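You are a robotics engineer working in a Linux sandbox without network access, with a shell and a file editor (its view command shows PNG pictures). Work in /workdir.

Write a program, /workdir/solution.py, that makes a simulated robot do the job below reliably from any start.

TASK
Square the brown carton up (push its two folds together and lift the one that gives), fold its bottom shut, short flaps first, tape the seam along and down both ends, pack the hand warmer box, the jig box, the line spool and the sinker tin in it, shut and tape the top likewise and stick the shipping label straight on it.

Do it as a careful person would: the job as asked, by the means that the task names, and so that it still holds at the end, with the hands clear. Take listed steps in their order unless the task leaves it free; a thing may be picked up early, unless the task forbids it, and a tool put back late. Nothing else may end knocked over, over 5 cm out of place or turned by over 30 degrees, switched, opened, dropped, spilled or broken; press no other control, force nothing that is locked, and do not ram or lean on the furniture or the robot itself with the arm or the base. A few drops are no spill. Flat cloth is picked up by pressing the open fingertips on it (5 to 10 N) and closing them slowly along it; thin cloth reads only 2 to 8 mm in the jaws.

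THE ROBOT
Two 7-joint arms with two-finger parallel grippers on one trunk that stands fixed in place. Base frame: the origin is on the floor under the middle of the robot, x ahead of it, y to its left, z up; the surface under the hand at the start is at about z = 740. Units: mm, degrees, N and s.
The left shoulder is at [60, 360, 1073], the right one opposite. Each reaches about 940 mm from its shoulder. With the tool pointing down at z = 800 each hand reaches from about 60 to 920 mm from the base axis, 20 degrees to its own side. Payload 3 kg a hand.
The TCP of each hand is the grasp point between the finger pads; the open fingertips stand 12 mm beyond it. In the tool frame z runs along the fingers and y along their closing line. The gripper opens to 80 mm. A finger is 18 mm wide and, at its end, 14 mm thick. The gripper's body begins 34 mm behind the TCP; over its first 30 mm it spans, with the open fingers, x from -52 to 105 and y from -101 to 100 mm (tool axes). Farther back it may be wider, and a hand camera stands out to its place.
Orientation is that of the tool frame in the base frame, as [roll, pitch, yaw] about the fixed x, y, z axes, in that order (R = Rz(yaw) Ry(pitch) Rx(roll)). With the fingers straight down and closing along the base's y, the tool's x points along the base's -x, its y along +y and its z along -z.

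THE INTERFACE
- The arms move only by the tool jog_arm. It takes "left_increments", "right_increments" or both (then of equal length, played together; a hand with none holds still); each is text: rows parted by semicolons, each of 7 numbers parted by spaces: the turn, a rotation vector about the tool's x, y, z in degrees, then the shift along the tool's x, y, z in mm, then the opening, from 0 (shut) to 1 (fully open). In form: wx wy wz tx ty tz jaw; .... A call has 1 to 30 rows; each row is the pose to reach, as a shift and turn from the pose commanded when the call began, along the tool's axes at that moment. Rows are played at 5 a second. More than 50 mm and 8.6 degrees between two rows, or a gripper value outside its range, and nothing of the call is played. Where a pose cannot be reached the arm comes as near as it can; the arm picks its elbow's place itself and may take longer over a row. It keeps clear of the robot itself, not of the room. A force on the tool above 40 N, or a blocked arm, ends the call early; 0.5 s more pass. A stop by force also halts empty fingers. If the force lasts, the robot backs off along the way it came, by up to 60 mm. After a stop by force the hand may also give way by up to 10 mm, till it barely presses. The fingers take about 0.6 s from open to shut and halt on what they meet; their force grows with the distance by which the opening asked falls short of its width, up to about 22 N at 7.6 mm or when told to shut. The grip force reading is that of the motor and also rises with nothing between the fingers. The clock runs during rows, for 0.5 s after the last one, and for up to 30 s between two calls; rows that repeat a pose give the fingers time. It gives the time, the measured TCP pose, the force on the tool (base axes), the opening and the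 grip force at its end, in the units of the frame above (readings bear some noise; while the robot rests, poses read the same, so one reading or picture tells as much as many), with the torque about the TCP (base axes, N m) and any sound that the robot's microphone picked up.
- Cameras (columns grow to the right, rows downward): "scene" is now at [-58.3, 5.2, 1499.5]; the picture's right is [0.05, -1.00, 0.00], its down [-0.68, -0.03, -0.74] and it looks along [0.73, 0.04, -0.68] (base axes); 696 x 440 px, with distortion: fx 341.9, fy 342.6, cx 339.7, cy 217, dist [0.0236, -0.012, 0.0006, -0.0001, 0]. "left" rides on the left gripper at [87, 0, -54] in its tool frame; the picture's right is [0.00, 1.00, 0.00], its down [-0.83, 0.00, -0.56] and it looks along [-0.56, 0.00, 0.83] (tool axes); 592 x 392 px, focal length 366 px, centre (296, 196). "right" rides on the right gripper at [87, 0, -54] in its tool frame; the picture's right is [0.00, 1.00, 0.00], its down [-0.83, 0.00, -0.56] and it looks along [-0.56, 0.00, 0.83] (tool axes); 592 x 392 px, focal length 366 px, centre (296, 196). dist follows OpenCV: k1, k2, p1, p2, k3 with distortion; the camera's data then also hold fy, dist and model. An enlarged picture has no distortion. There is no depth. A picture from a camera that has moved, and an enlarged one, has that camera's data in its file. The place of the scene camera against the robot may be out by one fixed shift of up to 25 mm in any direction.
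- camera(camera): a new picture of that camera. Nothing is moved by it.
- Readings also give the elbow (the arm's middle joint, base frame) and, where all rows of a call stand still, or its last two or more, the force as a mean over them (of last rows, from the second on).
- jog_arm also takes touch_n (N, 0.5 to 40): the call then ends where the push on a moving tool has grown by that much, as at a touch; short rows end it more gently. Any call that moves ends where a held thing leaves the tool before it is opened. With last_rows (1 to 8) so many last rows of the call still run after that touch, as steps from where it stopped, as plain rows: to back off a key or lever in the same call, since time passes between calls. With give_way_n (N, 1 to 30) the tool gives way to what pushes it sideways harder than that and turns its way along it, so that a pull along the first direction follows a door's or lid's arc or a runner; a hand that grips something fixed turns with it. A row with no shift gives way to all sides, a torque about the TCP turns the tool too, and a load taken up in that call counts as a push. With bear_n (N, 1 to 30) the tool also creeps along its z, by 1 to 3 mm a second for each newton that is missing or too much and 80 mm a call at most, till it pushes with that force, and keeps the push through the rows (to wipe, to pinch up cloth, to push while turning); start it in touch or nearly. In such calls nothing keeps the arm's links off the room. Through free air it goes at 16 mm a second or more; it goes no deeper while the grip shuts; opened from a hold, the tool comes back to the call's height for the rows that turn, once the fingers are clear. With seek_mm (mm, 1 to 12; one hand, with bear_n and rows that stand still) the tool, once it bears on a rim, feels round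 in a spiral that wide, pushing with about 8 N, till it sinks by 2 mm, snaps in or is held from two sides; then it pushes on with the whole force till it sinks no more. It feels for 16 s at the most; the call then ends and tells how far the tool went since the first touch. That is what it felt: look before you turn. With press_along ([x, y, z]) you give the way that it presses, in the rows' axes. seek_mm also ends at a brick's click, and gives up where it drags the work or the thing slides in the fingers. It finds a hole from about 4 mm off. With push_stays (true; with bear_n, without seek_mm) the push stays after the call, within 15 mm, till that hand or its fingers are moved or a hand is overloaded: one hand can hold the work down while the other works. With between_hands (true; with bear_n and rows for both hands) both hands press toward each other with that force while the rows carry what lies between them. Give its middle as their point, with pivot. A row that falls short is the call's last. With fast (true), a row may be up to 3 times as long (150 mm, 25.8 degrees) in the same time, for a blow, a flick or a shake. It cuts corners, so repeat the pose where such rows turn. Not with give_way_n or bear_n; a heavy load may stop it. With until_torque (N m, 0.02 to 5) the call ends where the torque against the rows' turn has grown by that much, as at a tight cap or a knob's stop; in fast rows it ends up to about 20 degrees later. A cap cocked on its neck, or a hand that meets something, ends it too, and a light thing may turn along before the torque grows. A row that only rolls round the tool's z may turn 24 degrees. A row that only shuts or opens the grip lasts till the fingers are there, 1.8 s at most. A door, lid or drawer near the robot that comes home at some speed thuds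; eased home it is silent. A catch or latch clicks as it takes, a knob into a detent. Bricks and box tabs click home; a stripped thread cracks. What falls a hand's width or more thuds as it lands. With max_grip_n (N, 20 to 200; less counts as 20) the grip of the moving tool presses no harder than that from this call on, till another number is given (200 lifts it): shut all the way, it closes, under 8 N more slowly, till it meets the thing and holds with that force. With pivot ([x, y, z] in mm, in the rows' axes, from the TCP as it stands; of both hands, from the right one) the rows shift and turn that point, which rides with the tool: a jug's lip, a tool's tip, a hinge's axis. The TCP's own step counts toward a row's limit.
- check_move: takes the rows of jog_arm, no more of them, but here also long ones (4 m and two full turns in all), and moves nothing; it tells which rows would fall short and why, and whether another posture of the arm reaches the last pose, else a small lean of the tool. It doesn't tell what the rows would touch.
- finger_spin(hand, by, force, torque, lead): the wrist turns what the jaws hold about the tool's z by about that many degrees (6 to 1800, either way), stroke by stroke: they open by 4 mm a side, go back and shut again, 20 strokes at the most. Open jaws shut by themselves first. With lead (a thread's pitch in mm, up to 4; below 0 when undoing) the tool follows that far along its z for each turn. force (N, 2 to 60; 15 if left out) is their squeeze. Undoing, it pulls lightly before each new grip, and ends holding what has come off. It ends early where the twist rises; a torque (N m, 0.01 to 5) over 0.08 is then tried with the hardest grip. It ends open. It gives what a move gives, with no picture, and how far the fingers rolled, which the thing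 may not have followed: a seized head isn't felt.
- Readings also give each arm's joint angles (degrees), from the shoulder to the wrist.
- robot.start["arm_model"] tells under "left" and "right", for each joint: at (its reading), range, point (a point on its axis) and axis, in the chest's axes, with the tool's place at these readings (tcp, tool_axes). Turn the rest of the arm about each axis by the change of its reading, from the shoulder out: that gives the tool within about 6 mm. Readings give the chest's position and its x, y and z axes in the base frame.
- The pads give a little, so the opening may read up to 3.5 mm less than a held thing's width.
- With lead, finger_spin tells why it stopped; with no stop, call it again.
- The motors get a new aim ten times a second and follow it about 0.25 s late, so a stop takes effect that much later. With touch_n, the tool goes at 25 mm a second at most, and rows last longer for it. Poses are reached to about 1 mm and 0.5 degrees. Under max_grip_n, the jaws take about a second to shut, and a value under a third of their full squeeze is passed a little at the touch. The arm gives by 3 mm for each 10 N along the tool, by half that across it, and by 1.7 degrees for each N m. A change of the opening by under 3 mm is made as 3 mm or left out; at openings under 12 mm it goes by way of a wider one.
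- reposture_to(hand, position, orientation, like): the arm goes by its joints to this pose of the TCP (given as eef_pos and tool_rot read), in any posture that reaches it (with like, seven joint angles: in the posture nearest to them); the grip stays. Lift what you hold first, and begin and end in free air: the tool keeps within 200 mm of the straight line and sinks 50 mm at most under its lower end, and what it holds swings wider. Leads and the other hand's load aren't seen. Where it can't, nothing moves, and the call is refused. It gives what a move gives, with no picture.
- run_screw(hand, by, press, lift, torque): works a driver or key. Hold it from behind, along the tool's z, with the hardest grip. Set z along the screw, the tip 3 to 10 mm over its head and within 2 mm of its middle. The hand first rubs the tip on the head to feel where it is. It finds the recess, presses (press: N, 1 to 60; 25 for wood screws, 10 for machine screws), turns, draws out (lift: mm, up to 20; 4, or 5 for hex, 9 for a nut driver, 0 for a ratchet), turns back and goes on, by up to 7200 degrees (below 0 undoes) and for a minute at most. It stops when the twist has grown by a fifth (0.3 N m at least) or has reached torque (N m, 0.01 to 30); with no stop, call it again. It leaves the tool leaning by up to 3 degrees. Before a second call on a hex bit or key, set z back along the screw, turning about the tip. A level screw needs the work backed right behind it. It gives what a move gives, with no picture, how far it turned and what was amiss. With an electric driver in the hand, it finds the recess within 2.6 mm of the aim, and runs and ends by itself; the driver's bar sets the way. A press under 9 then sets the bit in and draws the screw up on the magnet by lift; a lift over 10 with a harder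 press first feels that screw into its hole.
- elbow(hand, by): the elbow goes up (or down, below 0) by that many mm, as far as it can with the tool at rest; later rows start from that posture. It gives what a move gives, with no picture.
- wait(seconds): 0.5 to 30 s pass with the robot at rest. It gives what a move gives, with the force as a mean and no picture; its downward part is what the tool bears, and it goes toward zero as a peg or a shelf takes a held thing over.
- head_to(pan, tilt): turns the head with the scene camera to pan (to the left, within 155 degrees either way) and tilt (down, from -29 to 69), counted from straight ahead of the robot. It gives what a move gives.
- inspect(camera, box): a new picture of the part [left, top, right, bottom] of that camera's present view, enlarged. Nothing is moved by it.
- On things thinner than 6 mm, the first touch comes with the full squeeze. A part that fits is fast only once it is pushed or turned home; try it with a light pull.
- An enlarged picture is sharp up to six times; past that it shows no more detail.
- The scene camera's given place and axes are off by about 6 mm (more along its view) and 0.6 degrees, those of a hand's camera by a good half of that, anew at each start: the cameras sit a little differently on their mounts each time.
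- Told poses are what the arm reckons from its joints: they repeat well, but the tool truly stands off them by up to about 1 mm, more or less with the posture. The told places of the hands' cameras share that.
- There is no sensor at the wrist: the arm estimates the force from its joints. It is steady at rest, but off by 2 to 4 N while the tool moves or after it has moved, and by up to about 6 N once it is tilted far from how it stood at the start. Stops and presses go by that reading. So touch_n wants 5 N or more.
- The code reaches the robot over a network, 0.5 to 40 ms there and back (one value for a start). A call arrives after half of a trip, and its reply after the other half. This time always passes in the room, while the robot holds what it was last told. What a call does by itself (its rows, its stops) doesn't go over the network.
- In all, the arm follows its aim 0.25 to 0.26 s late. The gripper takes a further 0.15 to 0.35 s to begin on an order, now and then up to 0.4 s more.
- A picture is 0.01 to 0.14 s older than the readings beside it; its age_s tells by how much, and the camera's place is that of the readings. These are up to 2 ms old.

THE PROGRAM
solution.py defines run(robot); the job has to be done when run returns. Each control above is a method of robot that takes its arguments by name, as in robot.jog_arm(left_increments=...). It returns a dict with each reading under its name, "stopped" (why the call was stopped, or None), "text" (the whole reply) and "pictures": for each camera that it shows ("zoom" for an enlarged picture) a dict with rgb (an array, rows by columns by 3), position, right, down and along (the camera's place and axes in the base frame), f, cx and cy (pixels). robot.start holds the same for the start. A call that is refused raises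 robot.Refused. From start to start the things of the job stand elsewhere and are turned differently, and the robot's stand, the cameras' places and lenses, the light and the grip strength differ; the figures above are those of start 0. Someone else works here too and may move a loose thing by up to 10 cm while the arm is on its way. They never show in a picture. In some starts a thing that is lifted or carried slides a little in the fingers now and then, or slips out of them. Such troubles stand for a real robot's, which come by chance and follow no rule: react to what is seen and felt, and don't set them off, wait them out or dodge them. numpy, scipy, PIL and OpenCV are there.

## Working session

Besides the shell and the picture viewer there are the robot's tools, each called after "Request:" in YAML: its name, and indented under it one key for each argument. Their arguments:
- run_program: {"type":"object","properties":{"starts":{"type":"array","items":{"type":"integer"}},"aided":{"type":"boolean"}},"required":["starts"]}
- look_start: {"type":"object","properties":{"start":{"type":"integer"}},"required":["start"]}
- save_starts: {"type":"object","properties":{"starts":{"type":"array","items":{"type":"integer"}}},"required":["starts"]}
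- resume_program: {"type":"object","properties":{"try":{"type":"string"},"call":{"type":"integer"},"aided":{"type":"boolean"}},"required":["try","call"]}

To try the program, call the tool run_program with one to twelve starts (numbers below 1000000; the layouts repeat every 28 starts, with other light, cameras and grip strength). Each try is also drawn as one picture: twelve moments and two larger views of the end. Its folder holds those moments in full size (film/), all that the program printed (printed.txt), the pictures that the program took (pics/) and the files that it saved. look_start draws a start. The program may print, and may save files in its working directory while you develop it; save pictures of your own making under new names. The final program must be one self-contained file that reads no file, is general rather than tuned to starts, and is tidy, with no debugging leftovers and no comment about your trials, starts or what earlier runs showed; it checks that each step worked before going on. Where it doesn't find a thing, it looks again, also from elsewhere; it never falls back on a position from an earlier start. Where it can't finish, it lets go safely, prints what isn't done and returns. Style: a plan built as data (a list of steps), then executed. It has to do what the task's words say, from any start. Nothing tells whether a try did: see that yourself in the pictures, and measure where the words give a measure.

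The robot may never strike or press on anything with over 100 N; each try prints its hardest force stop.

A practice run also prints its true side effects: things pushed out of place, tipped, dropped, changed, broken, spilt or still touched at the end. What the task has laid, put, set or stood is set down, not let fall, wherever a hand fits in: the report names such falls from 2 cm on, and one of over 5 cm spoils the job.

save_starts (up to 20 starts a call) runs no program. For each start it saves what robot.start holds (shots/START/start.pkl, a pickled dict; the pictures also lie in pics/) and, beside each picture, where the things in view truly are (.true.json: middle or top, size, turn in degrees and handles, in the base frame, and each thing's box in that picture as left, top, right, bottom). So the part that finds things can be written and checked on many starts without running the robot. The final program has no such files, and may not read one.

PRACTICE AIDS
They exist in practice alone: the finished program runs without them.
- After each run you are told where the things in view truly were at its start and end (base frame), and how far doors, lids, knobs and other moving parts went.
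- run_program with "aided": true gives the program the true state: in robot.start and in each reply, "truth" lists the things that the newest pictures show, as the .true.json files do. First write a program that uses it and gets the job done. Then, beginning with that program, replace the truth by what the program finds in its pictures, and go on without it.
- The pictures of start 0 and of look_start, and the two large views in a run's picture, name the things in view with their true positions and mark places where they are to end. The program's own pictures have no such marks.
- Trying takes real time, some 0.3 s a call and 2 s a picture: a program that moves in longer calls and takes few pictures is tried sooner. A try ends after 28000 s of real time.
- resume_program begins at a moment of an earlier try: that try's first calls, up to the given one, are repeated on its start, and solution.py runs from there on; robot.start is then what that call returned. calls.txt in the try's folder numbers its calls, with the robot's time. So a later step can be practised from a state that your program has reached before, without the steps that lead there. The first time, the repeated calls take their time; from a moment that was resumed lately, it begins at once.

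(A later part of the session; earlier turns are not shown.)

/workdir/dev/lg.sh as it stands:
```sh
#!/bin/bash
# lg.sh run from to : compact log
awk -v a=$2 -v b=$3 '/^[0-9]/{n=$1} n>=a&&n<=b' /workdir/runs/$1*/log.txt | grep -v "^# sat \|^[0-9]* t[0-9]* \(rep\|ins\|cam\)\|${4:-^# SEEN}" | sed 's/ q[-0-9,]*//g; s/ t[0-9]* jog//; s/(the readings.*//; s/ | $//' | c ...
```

Request:
run_program:
  starts: [36,34,37,38,39,40,41,43,44,45]
  aided: true

```text
start 36: the program ran to its end; ended at 1115 s after 665 calls; force stops 0; side effects: sinker tin was let fall 2 cm into its place; picture: runs/081_start36/film.png
truly, at the start (base frame, mm): brown carton middle [650.0, -275.0, 742.0], turned -90.0 degrees; hand warmer box middle [679.0, -59.0, 757.0], turned 100.0 degrees; brown carton inside top [605.0, -275.0, 818.0], turned -90.0 degrees; jig box middle [522.0, -41.0, 753.0], turned -115.0 degrees; line spool middle [749.0, 35.0, 752.0], turned -80.0 degrees; sinker tin middle [522.0, 67.0, 754.0], turned -108.0 degrees; shipping label middle [796.0, -90.0, 815.0], turned -93.0 degrees; brown carton front bottom flap middle [561.0, -275.0, 742.0], turned to 0.0 degrees (shut 90.0, open 0.0); brown carton back bottom flap middle [561.0, -425.0, 751.0], turned to 0.0 degrees (shut 90.0, open 0.0); brown carton left bottom flap middle [565.0, -250.0, 748.0], turned to 0.0 degrees (shut 90.0, open 0.0); brown carton right bottom flap middle [565.0, -450.0, 744.0], turned to -0.0 degrees (shut 90.0, open 0.0); brown carton left wall middle [650.0, -250.0, 748.0], turned to 2.0 degrees (shut 90.0, open 0.0); brown carton back wall middle [650.0, -425.0, 751.0], turned to 178.0 degrees (shut 90.0, open 0.0); brown carton left top flap middle [735.0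, -250.0, 748.0], turned to 0.0 degrees (shut 90.0, open 0.0); brown carton front top flap middle [739.0, -275.0, 742.0], turned to 0.0 degrees (shut 90.0, open 0.0); brown carton back top flap middle [739.0, -425.0, 751.0], turned to 0.0 degrees (shut 90.0, open 0.0)
truly, at the end (base frame, mm): brown carton middle [672.0, 67.0, 792.0], turned -111.0 degrees; shipping label middle [630.0, 85.0, 845.0], turned 159.0 degrees
truly, parts that move: brown carton front bottom flap turns from 90 (shut) to 0 (open) degrees: 0 at the start, 0 to 90.3 on the way, 90 at the end; brown carton back bottom flap turns from 90 (shut) to 0 (open) degrees: 0 at the start, -2.9 to 90.3 on the way, 90 at the end; brown carton left bottom flap turns from 90 (shut) to 0 (open) degrees: 0 at the start, 0 to 143.5 on the way, 89.7 at the end; brown carton right bottom flap turns from 90 (shut) to 0 (open) degrees: -0 at the start, -0 to 145 on the way, 89.7 at the end; brown carton left wall turns from 90 (shut) to 0 (open) degrees: 2 at the start, 2 to 135.1 on the way, 89.6 at the end; brown carton back wall turns from 90 (shut) to 0 (open) degrees: 178 at the start, 45 to 178 on the way, 90.4 at the end; brown carton left top flap turns from 90 (shut) to 0 (open) degrees: 0 at the start, -80 to 138.6 on the way, 89.9 at the end; brown carton front top flap turns from 90 (shut) to 0 (open) degrees: 0 at the start, -86.6 to 90.3 on the way, 90.2 at the end
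0@0; 1@31 [590. -60.] 118; 2@31; 3@143; 4@164; 5@184; drift 2 0.3 -0.6 0.2 -0.0 -0.9 -1.2 -1.5 -9.2 -0.6 cccoff -0/48 -1/49 6@197 snap; 7@269; 8@296; 9@317; 10@334; 11@348; 12@380; 13@410; 14@439; 15@471; 16@492; drift 1 -0.2 -0.3 -0.2 -0.0 -1.2 -1.4 -0.8 -9.5 -0.2 cccoff -0/48 -0/48 17@505 snap; label [7.4 0.6 0.3 6.4] 0.73 0.0 stuck (array([1.8, 1. ]), np.float64(0.6)) 18@577; 19@664;

start 34: the program ran to its end; ended at 1227 s after 731 calls; force stops 0; side effects: hand warmer box was let fall 2 cm into its place; jig box was let fall 3 cm into its place; line spool was let fall 3 cm into its place; sinker tin was let fall 2 cm into its place; picture: runs/081_start34/film.png
truly, at the start (base frame, mm): brown carton middle [700.0, -125.0, 742.0], turned -90.0 degrees; hand warmer box middle [706.0, 147.0, 757.0], turned -56.0 degrees; brown carton inside top [655.0, -125.0, 818.0], turned -90.0 degrees; jig box middle [606.0, 281.0, 753.0], turned 141.0 degrees; line spool middle [577.0, 178.0, 752.0], turned -171.0 degrees; sinker tin middle [710.0, 272.0, 754.0], turned -8.0 degrees; shipping label middle [851.0, 89.0, 815.0], turned -100.0 degrees; brown carton back bottom flap middle [611.0, -275.0, 751.0], turned to 0.0 degrees (shut 90.0, open 0.0); brown carton right bottom flap middle [615.0, -300.0, 744.0], turned to -0.0 degrees (shut 90.0, open 0.0); brown carton front bottom flap middle [611.0, -125.0, 742.0], turned to 0.0 degrees (shut 90.0, open 0.0); brown carton left bottom flap middle [615.0, -100.0, 748.0], turned to 0.0 degrees (shut 90.0, open 0.0); brown carton back wall middle [700.0, -275.0, 751.0], turned to 178.0 degrees (shut 90.0, open 0.0); brown carton left wall middle [700.0, -100.0, 748.0], turned to 2.0 degrees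 (shut 90.0, open 0.0); brown carton back top flap middle [789.0, -275.0, 751.0], turned to 0.0 degrees (shut 90.0, open 0.0)
truly, at the end (base frame, mm): brown carton middle [701.0, -21.0, 792.0], turned -62.0 degrees; shipping label middle [658.0, -40.0, 845.0], turned -152.0 degrees
truly, parts that move: brown carton back bottom flap turns from 90 (shut) to 0 (open) degrees: 0 at the start, -2.9 to 90.3 on the way, 90 at the end; brown carton right bottom flap turns from 90 (shut) to 0 (open) degrees: -0 at the start, -0 to 139.6 on the way, 89.7 at the end; brown carton front bottom flap turns from 90 (shut) to 0 (open) degrees: 0 at the start, 0 to 90.3 on the way, 90 at the end; brown carton left bottom flap turns from 90 (shut) to 0 (open) degrees: 0 at the start, 0 to 141.9 on the way, 89.7 at the end; brown carton back wall turns from 90 (shut) to 0 (open) degrees: 178 at the start, 45 to 178 on the way, 90.3 at the end; brown carton left wall turns from 90 (shut) to 0 (open) degrees: 2 at the start, 2 to 135.1 on the way, 89.7 at the end; brown carton back top flap turns from 90 (shut) to 0 (open) degrees: 0 at the start, -86.6 to 90.3 on the way, 90.1 at the end; brown carton left top flap turns from 90 (shut) to 0 (open) degrees: 0 at the start, -80.7 to 138.6 on the way, 90 at the end
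0@0; 1@31 [630. -60.] 120; 2@31; 3@136; 4@157; 5@177; tape the bottom: stopped in row 4 (right hand): the held thing left the tool; the commanded pose is now the measured one
   at #200
rests 14650/0.89/0.00 10294/0.71/0.07 8945/0.69/0.13 11001/0.74/0.07 drift 2 tape the bottom: stopped in row 6 (right hand): the held thing left the tool; the commanded pose is now the measured one
   at #246
rests 1981/0.25/0.09 6161/0.41/0.03 2266/0.38/0.17 10373/0.63/0.00 drift 2 1.2 -1.4 -0.1 -0.0 -0.6 -0.2 -0.3 -8.9 -0.2 cccoff 2/48 -0/48 6@190 snap; 7@383; 8@410; 9@431; 10@449; 11@465; 12@496; 13@524; 14@552; 15@583; 16@601; drift 2 0.3 -1.4 0.1 0.0 -0.8 -0.5 -0.2 -9.1 -0.3 cccoff 0/46 1/47 17@614 snap; label [ 7.8 -2.7  0.6  5.8] 0.54 0.0 stuck (array([-1.9,  3.5]), np.float64(0.5)) 18@684; 19@730;

start 37: the program ran to its end; ended at 1004 s after 583 calls; force stops 0; side effects: hand warmer box was let fall 2 cm into its place; jig box was let fall 2 cm into its place; line spool was let fall 3 cm into its place; sinker tin was let fall 3 cm into its place; picture: runs/081_start37/film.png
truly, at the start (base frame, mm): brown carton middle [650.0, -175.0, 742.0], turned -90.0 degrees; hand warmer box middle [673.0, 60.0, 757.0], turned -105.0 degrees; brown carton inside top [605.0, -175.0, 818.0], turned -90.0 degrees; jig box middle [550.0, 235.0, 753.0], turned 85.0 degrees; line spool middle [563.0, 113.0, 752.0], turned 64.0 degrees; sinker tin middle [751.0, 188.0, 754.0], turned -66.0 degrees; shipping label middle [809.0, 31.0, 815.0], turned -112.0 degrees; brown carton back bottom flap middle [561.0, -325.0, 751.0], turned to 0.0 degrees (shut 90.0, open 0.0); brown carton front bottom flap middle [561.0, -175.0, 742.0], turned to 0.0 degrees (shut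 90.0, open 0.0); brown carton left bottom flap middle [565.0, -150.0, 748.0], turned to 0.0 degrees (shut 90.0, open 0.0); brown carton back wall middle [650.0, -325.0, 751.0], turned to 178.0 degrees (shut 90.0, open 0.0); brown carton left wall middle [650.0, -150.0, 748.0], turned to 2.0 degrees (shut 90.0, open 0.0); brown carton back top flap middle [739.0, -325.0, 751.0], turned to 0.0 degrees (shut 90.0, open 0.0); brown carton left top flap middle [735.0, -150.0, 748.0], turned to 0.0 degrees (shut 90.0, open 0.0); brown carton front top flap middle [739.0, -175.0, 742.0], turned to 0.0 degrees (shut 90.0, open 0.0); blue tape gun middle [664.0, -555.0, 769.0], turned 31.0 degrees
truly, at the end (base frame, mm): brown carton middle [661.0, -23.0, 792.0], turned -62.0 degrees; shipping label middle [620.0, -42.0, 845.0], turned -153.0 degrees
truly, parts that move: brown carton back bottom flap turns from 90 (shut) to 0 (open) degrees: 0 at the start, -2.9 to 90.3 on the way, 90 at the end; brown carton front bottom flap turns from 90 (shut) to 0 (open) degrees: 0 at the start, 0 to 90.3 on the way, 90 at the end; brown carton left bottom flap turns from 90 (shut) to 0 (open) degrees: 0 at the start, 0 to 142.3 on the way, 89.7 at the end; brown carton back wall turns from 90 (shut) to 0 (open) degrees: 178 at the start, 45 to 178 on the way, 90.7 at the end; brown carton left wall turns from 90 (shut) to 0 (open) degrees: 2 at the start, 2 to 135.1 on the way, 89.3 at the end; brown carton back top flap turns from 90 (shut) to 0 (open) degrees: 0 at the start, -87.2 to 90.3 on the way, 90.1 at the end; brown carton left top flap turns from 90 (shut) to 0 (open) degrees: 0 at the start, -80 to 138.6 on the way, 90 at the end; brown carton front top flap turns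 from 90 (shut) to 0 (open) degrees: 0 at the start, -85.1 to 90.3 on the way, 90.3 at the end
0@0; 1@31 [590. -60.] 118; 2@31; 3@108; 4@129; 5@149; drift 2 -1.0 -2.3 -1.6 -0.3 -0.4 0.0 -0.2 -9.3 -0.6 ccccoff -0/48 -2/47 6@162 snap; 7@236; 8@263; 9@284; 10@300; 11@314; 12@344; 13@374; 14@402; 15@432; 16@450; drift 2 -0.6 -2.6 -0.2 0.2 -0.6 -0.6 -0.2 -8.8 -0.3 cccoff -0/48 -0/48 17@463 snap; label [10.7 -0.2  0.   9.6] 0.71 0.01 stuck (array([-0.4,  4.1]), np.float64(-0.1)) 18@536; 19@582;

start 38: the program ran to its end; ended at 1063 s after 633 calls; force stops 0; side effects: hand warmer box was let fall 2 cm into its place; sinker tin was let fall 2 cm into its place; picture: runs/081_start38/film.png
truly, at the start (base frame, mm): brown carton middle [650.0, -125.0, 742.0], turned -90.0 degrees; hand warmer box middle [586.0, 55.0, 757.0], turned -170.0 degrees; brown carton inside top [605.0, -125.0, 818.0], turned -90.0 degrees; jig box middle [756.0, 296.0, 753.0], turned 80.0 degrees; line spool middle [704.0, 166.0, 752.0], turned 14.0 degrees; sinker tin middle [532.0, 143.0, 754.0], turned 32.0 degrees; shipping label middle [792.0, 116.0, 815.0], turned -82.0 degrees; brown carton back wall middle [650.0, -275.0, 751.0], turned to 178.0 degrees (shut 90.0, open 0.0); brown carton back bottom flap middle [561.0, -275.0, 751.0], turned to 0.0 degrees (shut 90.0, open 0.0); brown carton right bottom flap middle [565.0, -300.0, 744.0], turned to -0.0 degrees (shut 90.0, open 0.0); brown carton back top flap middle [739.0, -275.0, 751.0], turned to 0.0 degrees (shut 90.0, open 0.0); brown carton front bottom flap middle [561.0, -125.0, 742.0], turned to 0.0 degrees (shut 90.0, open 0.0); brown carton left wall middle [650.0, -100.0, 748.0], turned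 to 2.0 degrees (shut 90.0, open 0.0); brown carton left bottom flap middle [565.0, -100.0, 748.0], turned to 0.0 degrees (shut 90.0, open 0.0); brown carton front top flap middle [739.0, -125.0, 742.0], turned to 0.0 degrees (shut 90.0, open 0.0); brown carton left top flap middle [735.0, -100.0, 748.0], turned to 0.0 degrees (shut 90.0, open 0.0)
truly, at the end (base frame, mm): brown carton middle [651.0, -59.0, 792.0], turned -80.0 degrees; shipping label middle [605.0, -64.0, 845.0], turned -170.0 degrees
truly, parts that move: brown carton back wall turns from 90 (shut) to 0 (open) degrees: 178 at the start, 45 to 178 on the way, 90.6 at the end; brown carton back bottom flap turns from 90 (shut) to 0 (open) degrees: 0 at the start, -2.9 to 90.3 on the way, 90 at the end; brown carton right bottom flap turns from 90 (shut) to 0 (open) degrees: -0 at the start, -0 to 142.9 on the way, 89.7 at the end; brown carton back top flap turns from 90 (shut) to 0 (open) degrees: 0 at the start, -87.9 to 90.3 on the way, 90.1 at the end; brown carton front bottom flap turns from 90 (shut) to 0 (open) degrees: 0 at the start, 0 to 90.3 on the way, 90 at the end; brown carton left wall turns from 90 (shut) to 0 (open) degrees: 2 at the start, 2 to 135.1 on the way, 89.4 at the end; brown carton left bottom flap turns from 90 (shut) to 0 (open) degrees: 0 at the start, 0 to 143.8 on the way, 89.7 at the end; brown carton front top flap turns from 90 (shut) to 0 (open) degrees: 0 at the start, -86.4 to 90.3 on the way, 90.3 at the end
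0@0; 1@31 [590. -60.] 118; square the carton up: the fingers missed the line spool
   at #77
2@31; 3@127; 4@148; 5@168; drift 1 1.2 -0.5 -0.1 0.1 -1.1 -0.3 -0.2 -7.7 -0.1 cccoff 2/48 -0/48 6@181 snap; 7@253; 8@280; 9@301; 10@317; 11@331; 12@365; 13@395; 14@425; 15@456; 16@477; drift 1 1.5 -0.9 -0.0 0.2 -0.8 -0.6 -0.1 -7.5 -0.1 cccoff 0/47 -0/48 17@490 snap; label [ 7.8 -0.4 -0.1  9.8] 0.69 0.01 stuck (array([-0.2,  3.7]), np.float64(0.2)) 18@564; 19@632;

start 39: the program ran to its end; ended at 1146 s after 686 calls; force stops 0; side effects: hand warmer box was let fall 2 cm into its place; jig box was let fall 3 cm into its place; line spool was let fall 3 cm into its place; sinker tin was let fall 2 cm into its place; picture: runs/081_start39/film.png
truly, at the start (base frame, mm): brown carton middle [700.0, -275.0, 742.0], turned -90.0 degrees; hand warmer box middle [611.0, 73.0, 757.0], turned 1.0 degrees; brown carton inside top [655.0, -275.0, 818.0], turned -90.0 degrees; jig box middle [726.0, -76.0, 753.0], turned 175.0 degrees; line spool middle [584.0, -88.0, 752.0], turned 121.0 degrees; sinker tin middle [700.0, 13.0, 754.0], turned -162.0 degrees; shipping label middle [831.0, 5.0, 815.0], turned -95.0 degrees; brown carton back bottom flap middle [611.0, -425.0, 751.0], turned to 0.0 degrees (shut 90.0, open 0.0); brown carton front bottom flap middle [611.0, -275.0, 742.0], turned to 0.0 degrees (shut 90.0, open 0.0); brown carton left bottom flap middle [615.0, -250.0, 748.0], turned to 0.0 degrees (shut 90.0, open 0.0); brown carton right bottom flap middle [615.0, -450.0, 744.0], turned to -0.0 degrees (shut 90.0, open 0.0); label feeder middle [856.0, 3.0, 777.0], turned -95.0 degrees; brown carton back wall middle [700.0, -425.0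, 751.0], turned to 178.0 degrees (shut 90.0, open 0.0); brown carton left wall middle [700.0, -250.0, 748.0], turned to 2.0 degrees (shut 90.0, open 0.0)
truly, at the end (base frame, mm): brown carton middle [724.0, -134.0, 792.0], turned -71.0 degrees; shipping label middle [679.0, -148.0, 845.0], turned -161.0 degrees
truly, parts that move: brown carton back bottom flap turns from 90 (shut) to 0 (open) degrees: 0 at the start, -2.9 to 90.3 on the way, 90 at the end; brown carton front bottom flap turns from 90 (shut) to 0 (open) degrees: 0 at the start, 0 to 90.3 on the way, 90 at the end; brown carton left bottom flap turns from 90 (shut) to 0 (open) degrees: 0 at the start, 0 to 144.4 on the way, 89.7 at the end; brown carton right bottom flap turns from 90 (shut) to 0 (open) degrees: -0 at the start, -0 to 142.2 on the way, 89.7 at the end; brown carton back wall turns from 90 (shut) to 0 (open) degrees: 178 at the start, 45 to 178 on the way, 90.7 at the end; brown carton left wall turns from 90 (shut) to 0 (open) degrees: 2 at the start, 2 to 135.1 on the way, 89.3 at the end; brown carton left top flap turns from 90 (shut) to 0 (open) degrees: 0 at the start, -80.5 to 138.7 on the way, 90 at the end; brown carton front top flap turns from 90 (shut) to 0 (open) degrees: 0 at the start, -85.8 to 90.3 on the way, 90.3 at the end
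0@0; 1@31 [630. -60.] 120; square the carton up: stopped (left hand): the held thing left the tool; the commanded pose is now the measured one
   at #62
rests 4680/0.90/0.00 3401/0.92/0.00 2@31 thud; 3@156; 4@177; 5@197; drift 0 1.5 -1.5 0.1 -0.1 -0.2 -0.6 -0.1 -6.6 0.0 ccccoff 0/47 -1/47 6@210 snap; 7@282; 8@309; 9@330; 10@348; 11@364; pack the jig box: stopped in row 4 (left hand): the held thing left the tool; the commanded pose is now the measured one
   at #407
rests 5442/0.59/0.00 3715/0.65/0.06 1269/0.35/0.15 12@398; 13@457; 14@485; 15@515; 16@533; drift 1 1.0 -1.5 -1.2 0.0 -0.2 -0.4 0.1 -6.5 -0.2 coff 0/47 -0/48 17@546 snap snap, rip; label [ 9.  -0.4  0.1  6.2] 0.71 0.01 stuck (array([-1.1,  2.5]), np.float64(0.0)) 18@617; 19@685;

start 40: the program ran to its end; ended at 1068 s after 638 calls; force stops 1, the hardest at 40 N; side effects: jig box was let fall 2 cm into its place; line spool was let fall 3 cm into its place; sinker tin was let fall 3 cm into its place; picture: runs/081_start40/film.png
truly, at the start (base frame, mm): brown carton middle [700.0, -175.0, 742.0], turned -90.0 degrees; hand warmer box middle [683.0, 18.0, 757.0], turned -171.0 degrees; brown carton inside top [655.0, -175.0, 818.0], turned -90.0 degrees; jig box middle [566.0, -10.0, 753.0], turned -88.0 degrees; line spool middle [615.0, 132.0, 752.0], turned 141.0 degrees; sinker tin middle [811.0, 192.0, 754.0], turned 108.0 degrees; shipping label middle [871.0, 37.0, 815.0], turned -123.0 degrees; brown carton back bottom flap middle [611.0, -325.0, 751.0], turned to 0.0 degrees (shut 90.0, open 0.0); brown carton front bottom flap middle [611.0, -175.0, 742.0], turned to 0.0 degrees (shut 90.0, open 0.0); brown carton back wall middle [700.0, -325.0, 751.0],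 turned to 178.0 degrees (shut 90.0, open 0.0); brown carton left bottom flap middle [615.0, -150.0, 748.0], turned to 0.0 degrees (shut 90.0, open 0.0); brown carton left wall middle [700.0, -150.0, 748.0], turned to 2.0 degrees (shut 90.0, open 0.0); brown carton back top flap middle [789.0, -325.0, 751.0], turned to 0.0 degrees (shut 90.0, open 0.0); brown carton front top flap middle [789.0, -175.0, 742.0], turned to 0.0 degrees (shut 90.0, open 0.0); brown carton left top flap middle [785.0, -150.0, 748.0], turned to 0.0 degrees (shut 90.0, open 0.0)
truly, at the end (base frame, mm): brown carton middle [705.0, -14.0, 792.0], turned -60.0 degrees; shipping label middle [666.0, -36.0, 845.0], turned -151.0 degrees
truly, parts that move: brown carton back bottom flap turns from 90 (shut) to 0 (open) degrees: 0 at the start, -2.9 to 90.3 on the way, 90 at the end; brown carton front bottom flap turns from 90 (shut) to 0 (open) degrees: 0 at the start, 0 to 90.3 on the way, 90 at the end; brown carton back wall turns from 90 (shut) to 0 (open) degrees: 178 at the start, 45 to 178 on the way, 90.7 at the end; brown carton left bottom flap turns from 90 (shut) to 0 (open) degrees: 0 at the start, 0 to 144.8 on the way, 89.7 at the end; brown carton left wall turns from 90 (shut) to 0 (open) degrees: 2 at the start, 2 to 135.1 on the way, 89.3 at the end; brown carton back top flap turns from 90 (shut) to 0 (open) degrees: 0 at the start, -87.6 to 90.3 on the way, 90.1 at the end; brown carton front top flap turns from 90 (shut) to 0 (open) degrees: 0 at the start, -84.2 to 90.3 on the way, 90.3 at the end; brown carton left top flap turns from 90 (shut) to 0 (open) degrees: 0 at the start, -81.2 to 138.6 on the way, 90 at the end
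0@0; 1@31 [630. -60.] 120; square the carton up: stopped in row 2 (left hand): the force on the tool passed its limit at 40 N 
   at #117
2@31; 3@150; 4@171; 5@191; drift 3 -2.8 push 11 -2.2 -1.0 -0.2 -2.4 -2.7 -2.5 -9.3 -2.3 cccoff -2/48 -2/48 6@204 snap; 7@275; 8@302; 9@323; 10@341; 11@356; 12@391; 13@420; 14@448; 15@478; 16@495; drift 4 -3.0 push 11 -2.1 -0.6 -0.3 -1.5 -2.1 -1.3 -9.3 -2.0 cccoff -0/48 -2/48 17@511 snap; label [12.5 -0.6 -0.1  7. ] 0.74 0.02 stuck (array([1.6, 1.6]), np.float64(-0.2)) 18@585; 19@637;

start 41: the program ran to its end; ended at 1158 s after 676 calls; force stops 0; side effects: line spool was let fall 3 cm into its place; sinker tin was let fall 2 cm into its place; picture: runs/081_start41/film.png
truly, at the start (base frame, mm): brown carton middle [700.0, -125.0, 742.0], turned -90.0 degrees; hand warmer box middle [728.0, 46.0, 757.0], turned -140.0 degrees; brown carton inside top [655.0, -125.0, 818.0], turned -90.0 degrees; jig box middle [605.0, 95.0, 753.0], turned -9.0 degrees; line spool middle [735.0, 255.0, 752.0], turned 15.0 degrees; sinker tin middle [602.0, 243.0, 754.0], turned 167.0 degrees; shipping label middle [833.0, 136.0, 815.0], turned -96.0 degrees; brown carton back bottom flap middle [611.0, -275.0, 751.0], turned to 0.0 degrees (shut 90.0, open 0.0); brown carton right bottom flap middle [615.0, -300.0, 744.0], turned to -0.0 degrees (shut 90.0, open 0.0); brown carton front bottom flap middle [611.0, -125.0, 742.0], turned to 0.0 degrees (shut 90.0, open 0.0); brown carton left bottom flap middle [615.0, -100.0, 748.0], turned to 0.0 degrees (shut 90.0, open 0.0); brown carton back wall middle [700.0, -275.0, 751.0], turned to 178.0 degrees (shut 90.0, open 0.0); brown carton left wall middle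 [700.0, -100.0, 748.0], turned to 2.0 degrees (shut 90.0, open 0.0); brown carton back top flap middle [789.0, -275.0, 751.0], turned to 0.0 degrees (shut 90.0, open 0.0); brown carton left top flap middle [785.0, -100.0, 748.0], turned to 0.0 degrees (shut 90.0, open 0.0); brown carton front top flap middle [789.0, -125.0, 742.0], turned to 0.0 degrees (shut 90.0, open 0.0)
truly, at the end (base frame, mm): brown carton middle [700.0, -23.0, 792.0], turned -62.0 degrees; shipping label middle [659.0, -44.0, 845.0], turned -152.0 degrees
truly, parts that move: brown carton back bottom flap turns from 90 (shut) to 0 (open) degrees: 0 at the start, -2.8 to 90.3 on the way, 90 at the end; brown carton right bottom flap turns from 90 (shut) to 0 (open) degrees: -0 at the start, -0 to 143.4 on the way, 89.7 at the end; brown carton front bottom flap turns from 90 (shut) to 0 (open) degrees: 0 at the start, 0 to 90.3 on the way, 90 at the end; brown carton left bottom flap turns from 90 (shut) to 0 (open) degrees: 0 at the start, 0 to 137.9 on the way, 89.7 at the end; brown carton back wall turns from 90 (shut) to 0 (open) degrees: 178 at the start, 45 to 178 on the way, 90.2 at the end; brown carton left wall turns from 90 (shut) to 0 (open) degrees: 2 at the start, 2 to 135.1 on the way, 89.8 at the end; brown carton back top flap turns from 90 (shut) to 0 (open) degrees: 0 at the start, -86.4 to 90.3 on the way, 90.1 at the end; brown carton left top flap turns from 90 (shut) to 0 (open) degrees: 0 at the start, -79.6 to 138.6 on the way, 90 at the end
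0@0; 1@32 [630. -60.] 120; 2@32; 3@92; 4@113; 5@133; tape the bottom: stopped (right hand): the held thing left the tool; the commanded pose is now the measured one
   at #164
rests 3849/0.36/0.06 1979/0.30/0.15 2421/0.31/0.13 9505/0.63/0.00 rests 1787/0.22/0.06 3340/0.30/0.03 -1121/0.24/0.26 9031/0.67/0.00 tape the bottom: stopped (right hand): the held thing left the tool; the commanded pose is now the measured one
   at #225
rests 14481/0.95/0.00 10476/0.72/0.07 9174/0.62/0.16 10815/0.71/0.06 drift 2 -0.7 -1.6 -0.2 0.0 -2.1 -2.5 -2.2 -9.6 -1.8 cccoff -2/47 -4/48 6@146 snap; 7@315; 8@343; 9@364; 10@382; 11@398; 12@436; 13@464; 14@492; 15@523; 16@541; drift 4 -0.3 -2.2 0.2 0.0 -2.0 -2.1 -1.4 -10.0 -1.0 ccccoff -2/48 -2/47 17@554 snap; label [11.8  0.9 -0.2 -5.6] 0.73 0.0 stuck (array([-1. ,  2.7]), np.float64(0.4)) 18@624; 19@674;

start 43: the program ran to its end; ended at 1050 s after 607 calls; force stops 0; side effects: hand warmer box was let fall 2 cm into its place; line spool was let fall 3 cm into its place; picture: runs/081_start43/film.png
truly, at the start (base frame, mm): brown carton middle [700.0, -125.0, 742.0], turned -90.0 degrees; hand warmer box middle [614.0, 36.0, 757.0], turned -102.0 degrees; brown carton inside top [655.0, -125.0, 818.0], turned -90.0 degrees; jig box middle [608.0, 190.0, 753.0], turned -160.0 degrees; line spool middle [590.0, 301.0, 752.0], turned -114.0 degrees; sinker tin middle [768.0, 291.0, 754.0], turned 5.0 degrees; shipping label middle [840.0, 55.0, 815.0], turned -66.0 degrees; brown carton left bottom flap middle [615.0, -100.0, 748.0], turned to 0.0 degrees (shut 90.0, open 0.0); brown carton back bottom flap middle [611.0, -275.0, 751.0], turned to 0.0 degrees (shut 90.0, open 0.0); brown carton front bottom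 flap middle [611.0, -125.0, 742.0], turned to 0.0 degrees (shut 90.0, open 0.0); brown carton left wall middle [700.0, -100.0, 748.0], turned to 2.0 degrees (shut 90.0, open 0.0); brown carton back wall middle [700.0, -275.0, 751.0], turned to 178.0 degrees (shut 90.0, open 0.0); brown carton left top flap middle [785.0, -100.0, 748.0], turned to 0.0 degrees (shut 90.0, open 0.0); brown carton back top flap middle [789.0, -275.0, 751.0], turned to 0.0 degrees (shut 90.0, open 0.0); brown carton front top flap middle [789.0, -125.0, 742.0], turned to 0.0 degrees (shut 90.0, open 0.0); label feeder middle [864.0, 66.0, 777.0], turned -66.0 degrees
truly, at the end (base frame, mm): shipping label middle [719.0, -162.0, 845.0], turned -150.0 degrees
truly, parts that move: brown carton left bottom flap turns from 90 (shut) to 0 (open) degrees: 0 at the start, 0 to 139.7 on the way, 89.7 at the end; brown carton back bottom flap turns from 90 (shut) to 0 (open) degrees: 0 at the start, -2.9 to 90.3 on the way, 90 at the end; brown carton front bottom flap turns from 90 (shut) to 0 (open) degrees: 0 at the start, 0 to 90.3 on the way, 90 at the end; brown carton left wall turns from 90 (shut) to 0 (open) degrees: 2 at the start, 2 to 135.1 on the way, 89.9 at the end; brown carton back wall turns from 90 (shut) to 0 (open) degrees: 178 at the start, 45 to 178 on the way, 90.1 at the end; brown carton left top flap turns from 90 (shut) to 0 (open) degrees: 0 at the start, -80.4 to 138.6 on the way, 89.9 at the end; brown carton back top flap turns from 90 (shut) to 0 (open) degrees: 0 at the start, -86.8 to 90.3 on the way, 90.1 at the end; brown carton front top flap turns from 90 (shut) to 0 (open) degrees: 0 at the start, -85.4 to 90.3 on the way, 90.2 at the end
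0@0; 1@31 [630. -60.] 120; 2@31; 3@108; 4@129; 5@149; drift 1 1.6 -1.9 -0.3 0.1 -0.8 -0.4 -0.1 -8.9 0.2 ccccoff 0/47 -2/48 6@162 snap; 7@235; 8@262; 9@283; 10@301; 11@317; 12@347; 13@375; 14@405; 15@435; 16@453; drift 1 1.8 -1.7 0.1 0.1 -0.7 -0.5 -0.3 -8.9 -0.3 cccoff 0/47 -1/47 17@466 snap; label [ 8.6 -2.9  0.3  7. ] 0.71 0.02 stuck (array([-4.6,  3.2]), np.float64(-0.6)) 18@537; 19@605;

start 44: the program ran to its end; ended at 1195 s after 709 calls; force stops 0; side effects: line spool was let fall 3 cm into its place; sinker tin was let fall 3 cm into its place; picture: runs/081_start44/film.png
truly, at the start (base frame, mm): brown carton middle [661.0, -128.0, 742.0], turned -94.0 degrees; hand warmer box middle [726.0, 51.0, 757.0], turned 23.0 degrees; brown carton inside top [617.0, -125.0, 818.0], turned -94.0 degrees; jig box middle [682.0, 162.0, 753.0], turned -63.0 degrees; line spool middle [579.0, 145.0, 752.0], turned -45.0 degrees; sinker tin middle [678.0, 290.0, 754.0], turned 6.0 degrees; shipping label middle [851.0, 141.0, 815.0], turned -108.0 degrees; brown carton back bottom flap middle [563.0, -272.0, 751.0], turned to 0.0 degrees (shut 90.0, open 0.0); brown carton front bottom flap middle [573.0, -122.0, 742.0], turned to 0.0 degrees (shut 90.0, open 0.0); brown carton left bottom flap middle [578.0, -97.0, 748.0], turned to 0.0 degrees (shut 90.0, open 0.0); brown carton back wall middle [651.0, -277.0, 751.0], turned to 178.0 degrees (shut 90.0, open 0.0); brown carton left wall middle [663.0, -103.0, 748.0], turned to 2.0 degrees (shut 90.0, open 0.0); brown carton back top flap middle [740.0, -283.0, 751.0], turned to 0.0 degrees (shut 90.0, open 0.0); brown carton left top flap middle [748.0, -108.0, 748.0], turned to 0.0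 degrees (shut 90.0, open 0.0); brown carton front top flap middle [750.0, -134.0, 742.0], turned to 0.0 degrees (shut 90.0, open 0.0)
truly, at the end (base frame, mm): brown carton middle [705.0, -17.0, 792.0], turned -61.0 degrees; shipping label middle [663.0, -39.0, 845.0], turned -151.0 degrees
truly, parts that move: brown carton back bottom flap turns from 90 (shut) to 0 (open) degrees: 0 at the start, -2.8 to 90.3 on the way, 90 at the end; brown carton front bottom flap turns from 90 (shut) to 0 (open) degrees: 0 at the start, 0 to 90.3 on the way, 90 at the end; brown carton left bottom flap turns from 90 (shut) to 0 (open) degrees: 0 at the start, 0 to 141.6 on the way, 89.7 at the end; brown carton back wall turns from 90 (shut) to 0 (open) degrees: 178 at the start, 45 to 178 on the way, 90.2 at the end; brown carton left wall turns from 90 (shut) to 0 (open) degrees: 2 at the start, 2 to 135.1 on the way, 89.8 at the end; brown carton back top flap turns from 90 (shut) to 0 (open) degrees: 0 at the start, -87.2 to 90.3 on the way, 90.1 at the end; brown carton left top flap turns from 90 (shut) to 0 (open) degrees: 0 at the start, -81 to 138.6 on the way, 90 at the end; brown carton front top flap turns from 90 (shut) to 0 (open) degrees: 0 at the start, -84.8 to 90.3 on the way, 90.3 at the end
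0@0; 1@31 [630. -60.] 120; square the carton up: stopped in row 4 (left hand): the held thing left the tool; the commanded pose is now the measured one
   at #76
rests 4411/0.53/0.00 2982/0.61/0.08 1560/0.47/0.15 square the carton up: stopped in row 4 (left hand): the held thing left the tool; the commanded pose is now the measured one
   at #102
rests 4378/0.53/0.00 2976/0.61/0.08 1560/0.47/0.15 2@31; 3@164; 4@185; 5@205; drift 3 tape the bottom: stopped in row 7 (right hand): the held thing left the tool; the commanded pose is now the measured one
   at #247
rests 15242/0.89/0.00 12055/0.76/0.06 12055/0.66/0.05 14036/0.79/0.02 rests 13285/0.89/0.00 11832/0.84/0.05 9755/0.70/0.20 9901/0.77/0.12 drift 3 -1.5 push 11 climb -1.4 0.1 -0.1 -2.1 -2.5 -2.0 -9.9 -0.7 cccoff -0/48 -2/48 6@218 snap; 7@352; 8@379; 9@400; 10@418; 11@434; 12@465; 13@493; 14@522; 15@552; 16@570; drift 3 -1.1 push 11 climb -0.7 0.0 0.2 -2.2 -2.5 -1.8 -9.3 -0.8 ccccoff -0/48 -2/48 17@585 rip snap; label [ 5.6  2.7  0.2 -7.9] 0.71 0.02 stuck (array([-0.4,  0.6]), np.float64(0.1)) 18@662; 19@708;

start 45: the program ran to its end; ended at 1284 s after 777 calls; force stops 0; side effects: sinker tin was let fall 3 cm into its place; picture: runs/081_start45/film.png
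truly, at the start (base frame, mm): brown carton middle [650.0, -275.0, 742.0], turned -90.0 degrees; hand warmer box middle [680.0, 5.0, 757.0], turned -10.0 degrees; brown carton inside top [605.0, -275.0, 818.0], turned -90.0 degrees; jig box middle [527.0, -56.0, 753.0], turned -78.0 degrees; line spool middle [608.0, -93.0, 752.0], turned 11.0 degrees; sinker tin middle [553.0, 138.0, 754.0], turned -57.0 degrees; shipping label middle [824.0, -81.0, 815.0], turned -104.0 degrees; brown carton back bottom flap middle [561.0, -425.0, 751.0], turned to 0.0 degrees (shut 90.0, open 0.0); brown carton front bottom flap middle [561.0, -275.0, 742.0], turned to 0.0 degrees (shut 90.0, open 0.0); brown carton left bottom flap middle [565.0, -250.0, 748.0], turned to 0.0 degrees (shut 90.0, open 0.0); brown carton right bottom flap middle [565.0, -450.0, 744.0], turned to -0.0 degrees (shut 90.0, open 0.0); brown carton back wall middle [650.0, -425.0, 751.0], turned to 178.0 degrees (shut 90.0, open 0.0); brown carton left wall middle [650.0, -250.0, 748.0], turned to 2.0 degrees (shut 90.0, open 0.0); label feeder middle [849.0, -87.0, 777.0], turned -104.0 degrees; brown carton left top flap middle [735.0, -250.0, 748.0], turned to 0.0 degrees (shut 90.0, open 0.0); brown carton back top flap middle [739.0, -425.0, 751.0], turned to 0.0 degrees (shut 90.0, open 0.0)
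truly, at the end (base frame, mm): brown carton middle [639.0, -197.0, 792.0], turned -90.0 degrees; shipping label middle [593.0, -195.0, 845.0], turned 180.0 degrees; brown carton right top flap middle [561.0, -261.0, 839.0], turned to 89.9 degrees (shut 90.0, open 0.0); brown carton back top flap middle [523.0, -197.0, 843.0], turned to 90.0 degrees (shut 90.0, open 0.0); brown carton right wall middle [561.0, -299.0, 792.0], turned to 89.6 degrees (shut 90.0, open 0.0)
truly, parts that move: brown carton back bottom flap turns from 90 (shut) to 0 (open) degrees: 0 at the start, -2.9 to 90.3 on the way, 90 at the end; brown carton front bottom flap turns from 90 (shut) to 0 (open) degrees: 0 at the start, 0 to 90.3 on the way, 90 at the end; brown carton left bottom flap turns from 90 (shut) to 0 (open) degrees: 0 at the start, 0 to 141.8 on the way, 89.7 at the end; brown carton right bottom flap turns from 90 (shut) to 0 (open) degrees: -0 at the start, -0 to 144.8 on the way, 89.7 at the end; brown carton back wall turns from 90 (shut) to 0 (open) degrees: 178 at the start, 45 to 178 on the way, 90.4 at the end; brown carton left wall turns from 90 (shut) to 0 (open) degrees: 2 at the start, 2 to 135.1 on the way, 89.6 at the end; brown carton left top flap turns from 90 (shut) to 0 (open) degrees: 0 at the start, -80 to 138.6 on the way, 89.9 at the end; brown carton back top flap turns from 90 (shut) to 0 (open) degrees: 0 at the start, -86.8 to 90.3 on the way, 90 at the end
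0@0; 1@30 [590. -60.] 118; square the carton up: stopped in row 2 (left hand): the held thing left the tool; the commanded pose is now the measured one
   at #58
rests 4571/0.92/0.00 3318/0.93/0.01 2@30; 3@169; 4@190; 5@210; tape the bottom: stopped (right hand): the held thing left the tool; the commanded pose is now the measured one
   at #242
rests 2042/0.39/0.13 4928/0.38/0.06 1089/0.32/0.22 10071/0.66/0.00 drift 2 -2.0 0.6 -0.1 -0.2 -0.8 -1.0 -0.8 -9.3 -0.5 cccoff 0/47 -3/47 6@223 snap; 7@369; 8@396; 9@417; 10@433; 11@447; 12@479; 13@509; pack the sinker tin: stopped (left hand): the held thing left the tool; the commanded pose is now the measured one
   at #552
rests 2979/0.71/0.00 2233/0.62/0.01 14@540 thud; 15@605; 16@623; drift 2 -2.2 push 11 climb -1.9 -0.3 -0.2 -0.9 -1.1 -0.6 -9.0 0.0 cccoff -1/47 -2/47 17@636 snap; label [ 6.6  1.9 -0.3  8.9] 0.72 0.0 stuck (array([0.8, 1.6]), np.float64(0.0)) 18@712; 19@776;
```

```bash
cd /workdir && dev/lg.sh 081_start39 584 594; dev/lg.sh 081_start44 630 640;  awk '/^[0-9]/{n=$1} n>=108&&n<=134' runs/081_start40/log.txt | grep -v " rep \| ins \|SEEN" | cut -c1-200; sed -n '/^def fold_block/,/^def drag_script/p' src/b_things.py
```

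```text
584 l3 | L 648,31,870 F0,-4,3 g0 R 694,-196,1009 F4,0,5 g22
585 l6 | L 648,31,860 F-4,-2,21 g0 R 694,-196,1009 F4,0,4 g22
586 r7 | L 649,31,860 F-4,-2,21 g0 R 666,-148,1010 F3,-2,4 g22 | heard: rip, rip
587 r9 | L 649,31,860 F-4,-2,21 g0 R 631,-85,1010 F4,-1,5 g22 | heard: rip
588 r30 | L 650,30,860 F-1,-5,20 g0 R 485,169,940 F2,1,-5 g22 | heard: rip
589 r1 | L 650,30,860 F-1,-4,21 g0 R 486,169,933 F1,3,-4 g22 | heard: rip
590 r7 | L 650,30,860 F-1,-5,21 g0 R 486,169,903 F2,1,-4 g22 | heard: rip
591 r9 | L 650,30,860 F-1,-4,21 g0 R 504,140,939 F1,-0,-4 g22 | heard: snap, rip
592 r5 | L 650,30,860 F-1,-5,21 g0 R 495,156,951 F3,-2,-5 g22
593 l3 | L 674,37,972 F-0,-5,1 g0 R 495,156,951 F3,-2,-5 g22
630 r30 | L 659,40,861 F-1,0,18 g0 R 499,180,939 F-2,-2,2 g24
631 r1 | L 659,40,861 F-0,1,18 g0 R 499,177,933 F-4,4,2 g24 | heard: rip
632 r7 | L 659,40,861 F-0,1,18 g0 R 499,177,903 F-3,4,2 g24 | heard: snap, rip
633 r9 | L 659,40,861 F1,-1,18 g0 R 517,147,938 F-1,-0,1 g24 | heard: rip
634 r3 | L 659,40,861 F0,-0,17 g0 R 522,137,947 F-1,0,-1 g24
635 r2 | L 659,40,861 F0,-1,17 g0 R 525,130,953 F-1,0,-1 g24
636 r2 | L 659,40,861 F1,-1,17 g0 R 528,123,959 F-3,2,-0 g24 | heard: snap
637 r10 | L 659,40,861 F0,-1,17 g0 R 507,164,950 F-0,-1,-1 g24
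638 l3 | L 685,44,970 F2,-2,1 g0 R 508,164,951 F-0,-0,0 g24
108 t140 jog l4 q-2,-31,-8,132,16,75,-82 r4 q8,-29,-25,128,8,77,-86 | L 466,382,1198 F1,0,-1 g60 R 466,-463,1198 F0,-1,-0 g80 | 
114 t148 jog l3 q26,56,9,81,5,38,-63 r3 q-21,39,16,110,0,33,-9 | L 674,-57,768 F-0,-2,0 g60 R 676,-401,783 F0,-0,-0 g80 | 
116 t149 jog l3 q26,58,9,80,5,37,-63 r3 q-20,41,15,109,0,32,-9 | L 674,-57,755 F1,0,3 g60 R 676,-401,768 F-0,0,-0 g80 | 
117 t150 jog l2 q27,58,8,79,5,37,-62 | L 675,-62,754 F-0,1,1 g60 R 676,-401,768 F-0,0,-0 g80 | stopped in row 2 (left hand): the force on the tool passed its limit at 40 N (the readings are from after
# TROUBLE stopped in row 2 (left hand): the force on the tool passed its limit at 40 N 
118 t153 jog r9 q-23,23,18,111,4,48,-10 | L 675,-61,754 F0,0,0 g60 R 676,-406,927 F0,-1,0 g80 | 
119 t155 jog l9 q24,41,10,84,4,49,-61 | L 675,-54,913 F1,-0,-1 g60 R 676,-406,927 F0,-1,1 g80 | 
# fit 175484 0.97 0.000
#   C 674 -178 90 1 0 1 0 0 err [ 2.4 -4.3] 0.1 in=627,-174,818/-90
133 t174 jog l3 q26,56,9,81,5,38,-63 r3 q-21,39,16,110,0,33,-9 | L 674,-56,769 F2,-1,2 g60 R 674,-401,784 F0,-0,-1 g80 | 
def fold_block(flat, offset, lean, back=0.0, up=0.0):
    """The left fingertips on the table against the flat carton's left fold."""
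    R = frame(-Z * cosd(lean) - flat.along * sind(lean), x=flat.along)
    tip = flat.at(102 + back, offset, 4 + up + 18 * (sind(lean) - sind(12)))
    return Pose(tip - R @ vec(-9, 0, 12), R, 0.75)


def fold_lift(flat, offset, angle, back=0.0, up=0.0):
    """The right hand's outer pad on the right fold, as that swings up about its crease."""
    R = frame(-Z * cosd(10) + flat.along * sind(10), y=flat.along)
    lower = np.interp(angle, [15, 30, 55, 75, 90], [0, 4, 7, 12, 14])
    tip = flat.at(-100 - 150 * cosd(angle) - back, offset, 9.2 + 150 * sind(angle) - lower + up)
    return Pose(tip - R @ vec(0, -40, 12), R, 1.0)


def approach_folds(flat, offset, first):
    def both(up):
        return fold_block(flat, offset, 12, 8, up), fold_lift(flat, offset, first, 10, up)
    return [together([both(110)]), together([both(15)]), together([both(0)], step=6),
            dict(left=[fold_block(flat, offset, 12)], step=4)]


def raise_fold(flat, pushed, offset, first):
    """Swings the walls past square and holds them, so that they stay square when let go."""
    def both(angle):
        lean = np.interp(angle, [30, 70], [12, 25])
        return (fold_block(flat, offset, lean, max(0, angle - 78) * 1.3, max(0, angle - 95) * 3),
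                lift(angle))

    def lift(angle, **options):
        return fold_lift(pushed, offset, angle, **options)
    return [together([both(a) for a in np.linspace(first, first + 12, 9)]),
            together([both(a) for a in np.linspace(first + 12, 105, 17)[1:]]),
            dict(left=[fold_block(flat, offset, 25, 130, 200)]),
            dict(right=[lift(a) for a in np.linspace(105, 138, 6)]), dict(wait=25),
            dict(right=[lift(a) for a in np.linspace(138, 80, 10)] + [lift(80, back=10, up=70)])]


def squaring_script(flat, offset, first):
    flat = flat.level(TABLE)
    return approach_folds(flat, offset, first) + raise_fold(flat, flat, offset, first)


def squaring_room(flat, offset, first):
    """Balls for the room that the hands and the carton take while it is squared up."""
    wall = [rod(*(flat.at(100 + reach, across, reach) for across in (-120, 120)), 10) for reach in range(0, 106, 15)]
    return np.vstack([sweep(squaring_script(flat, offset, first)), footprint(flat_box(flat)), *wall])


def drag_script(start, end):
```

```bash
cd /workdir; ls; wc -l src/*; cat fin.sh; cat mk.sh
```

```text
dev
fin.sh
ksearch.py
lay.py
mk.sh
mont.py
pics
runs
shots
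solution.py
src
start0
tab.py
util.py
   615 src/a_core.py
   538 src/b_things.py
   379 src/c_seeing.py
   260 src/d_job.py
   847 src/e_work.py
    11 src/f_run.py
    26 src/x1.py
    33 src/x2.py
    23 src/x3.py
     8 src/x4.py
    28 src/x5.py
    13 src/x6.py
    51 src/z_aid.py
    76 src/z_run.py
  2908 total
#!/bin/bash
cd /workdir
cat src/a_core.py src/b_things.py src/c_seeing.py src/d_job.py src/e_work.py src/f_run.py | grep -v "^ *if DEV:" > solution.py
python -c "import ast;ast.parse(open('solution.py').read())"
#!/bin/bash
# mk.sh LAST TRIES [run step]
cd /workdir
R=None; [ -n "$3" ] && R="'$(ls -d /workdir/runs/$3*)/state$4.pkl'"
{ cat src/a_core.py src/b_things.py src/c_seeing.py src/d_job.py src/e_work.py src/z_aid.py src/z_run.py; echo "LAST=$1; TRIES=$2; RESUME=$R; AT=${5:-0}; PATCH=\"$6\""; } > solution.py
python -c "import ast;ast.parse(open('solution.py').read())"
```

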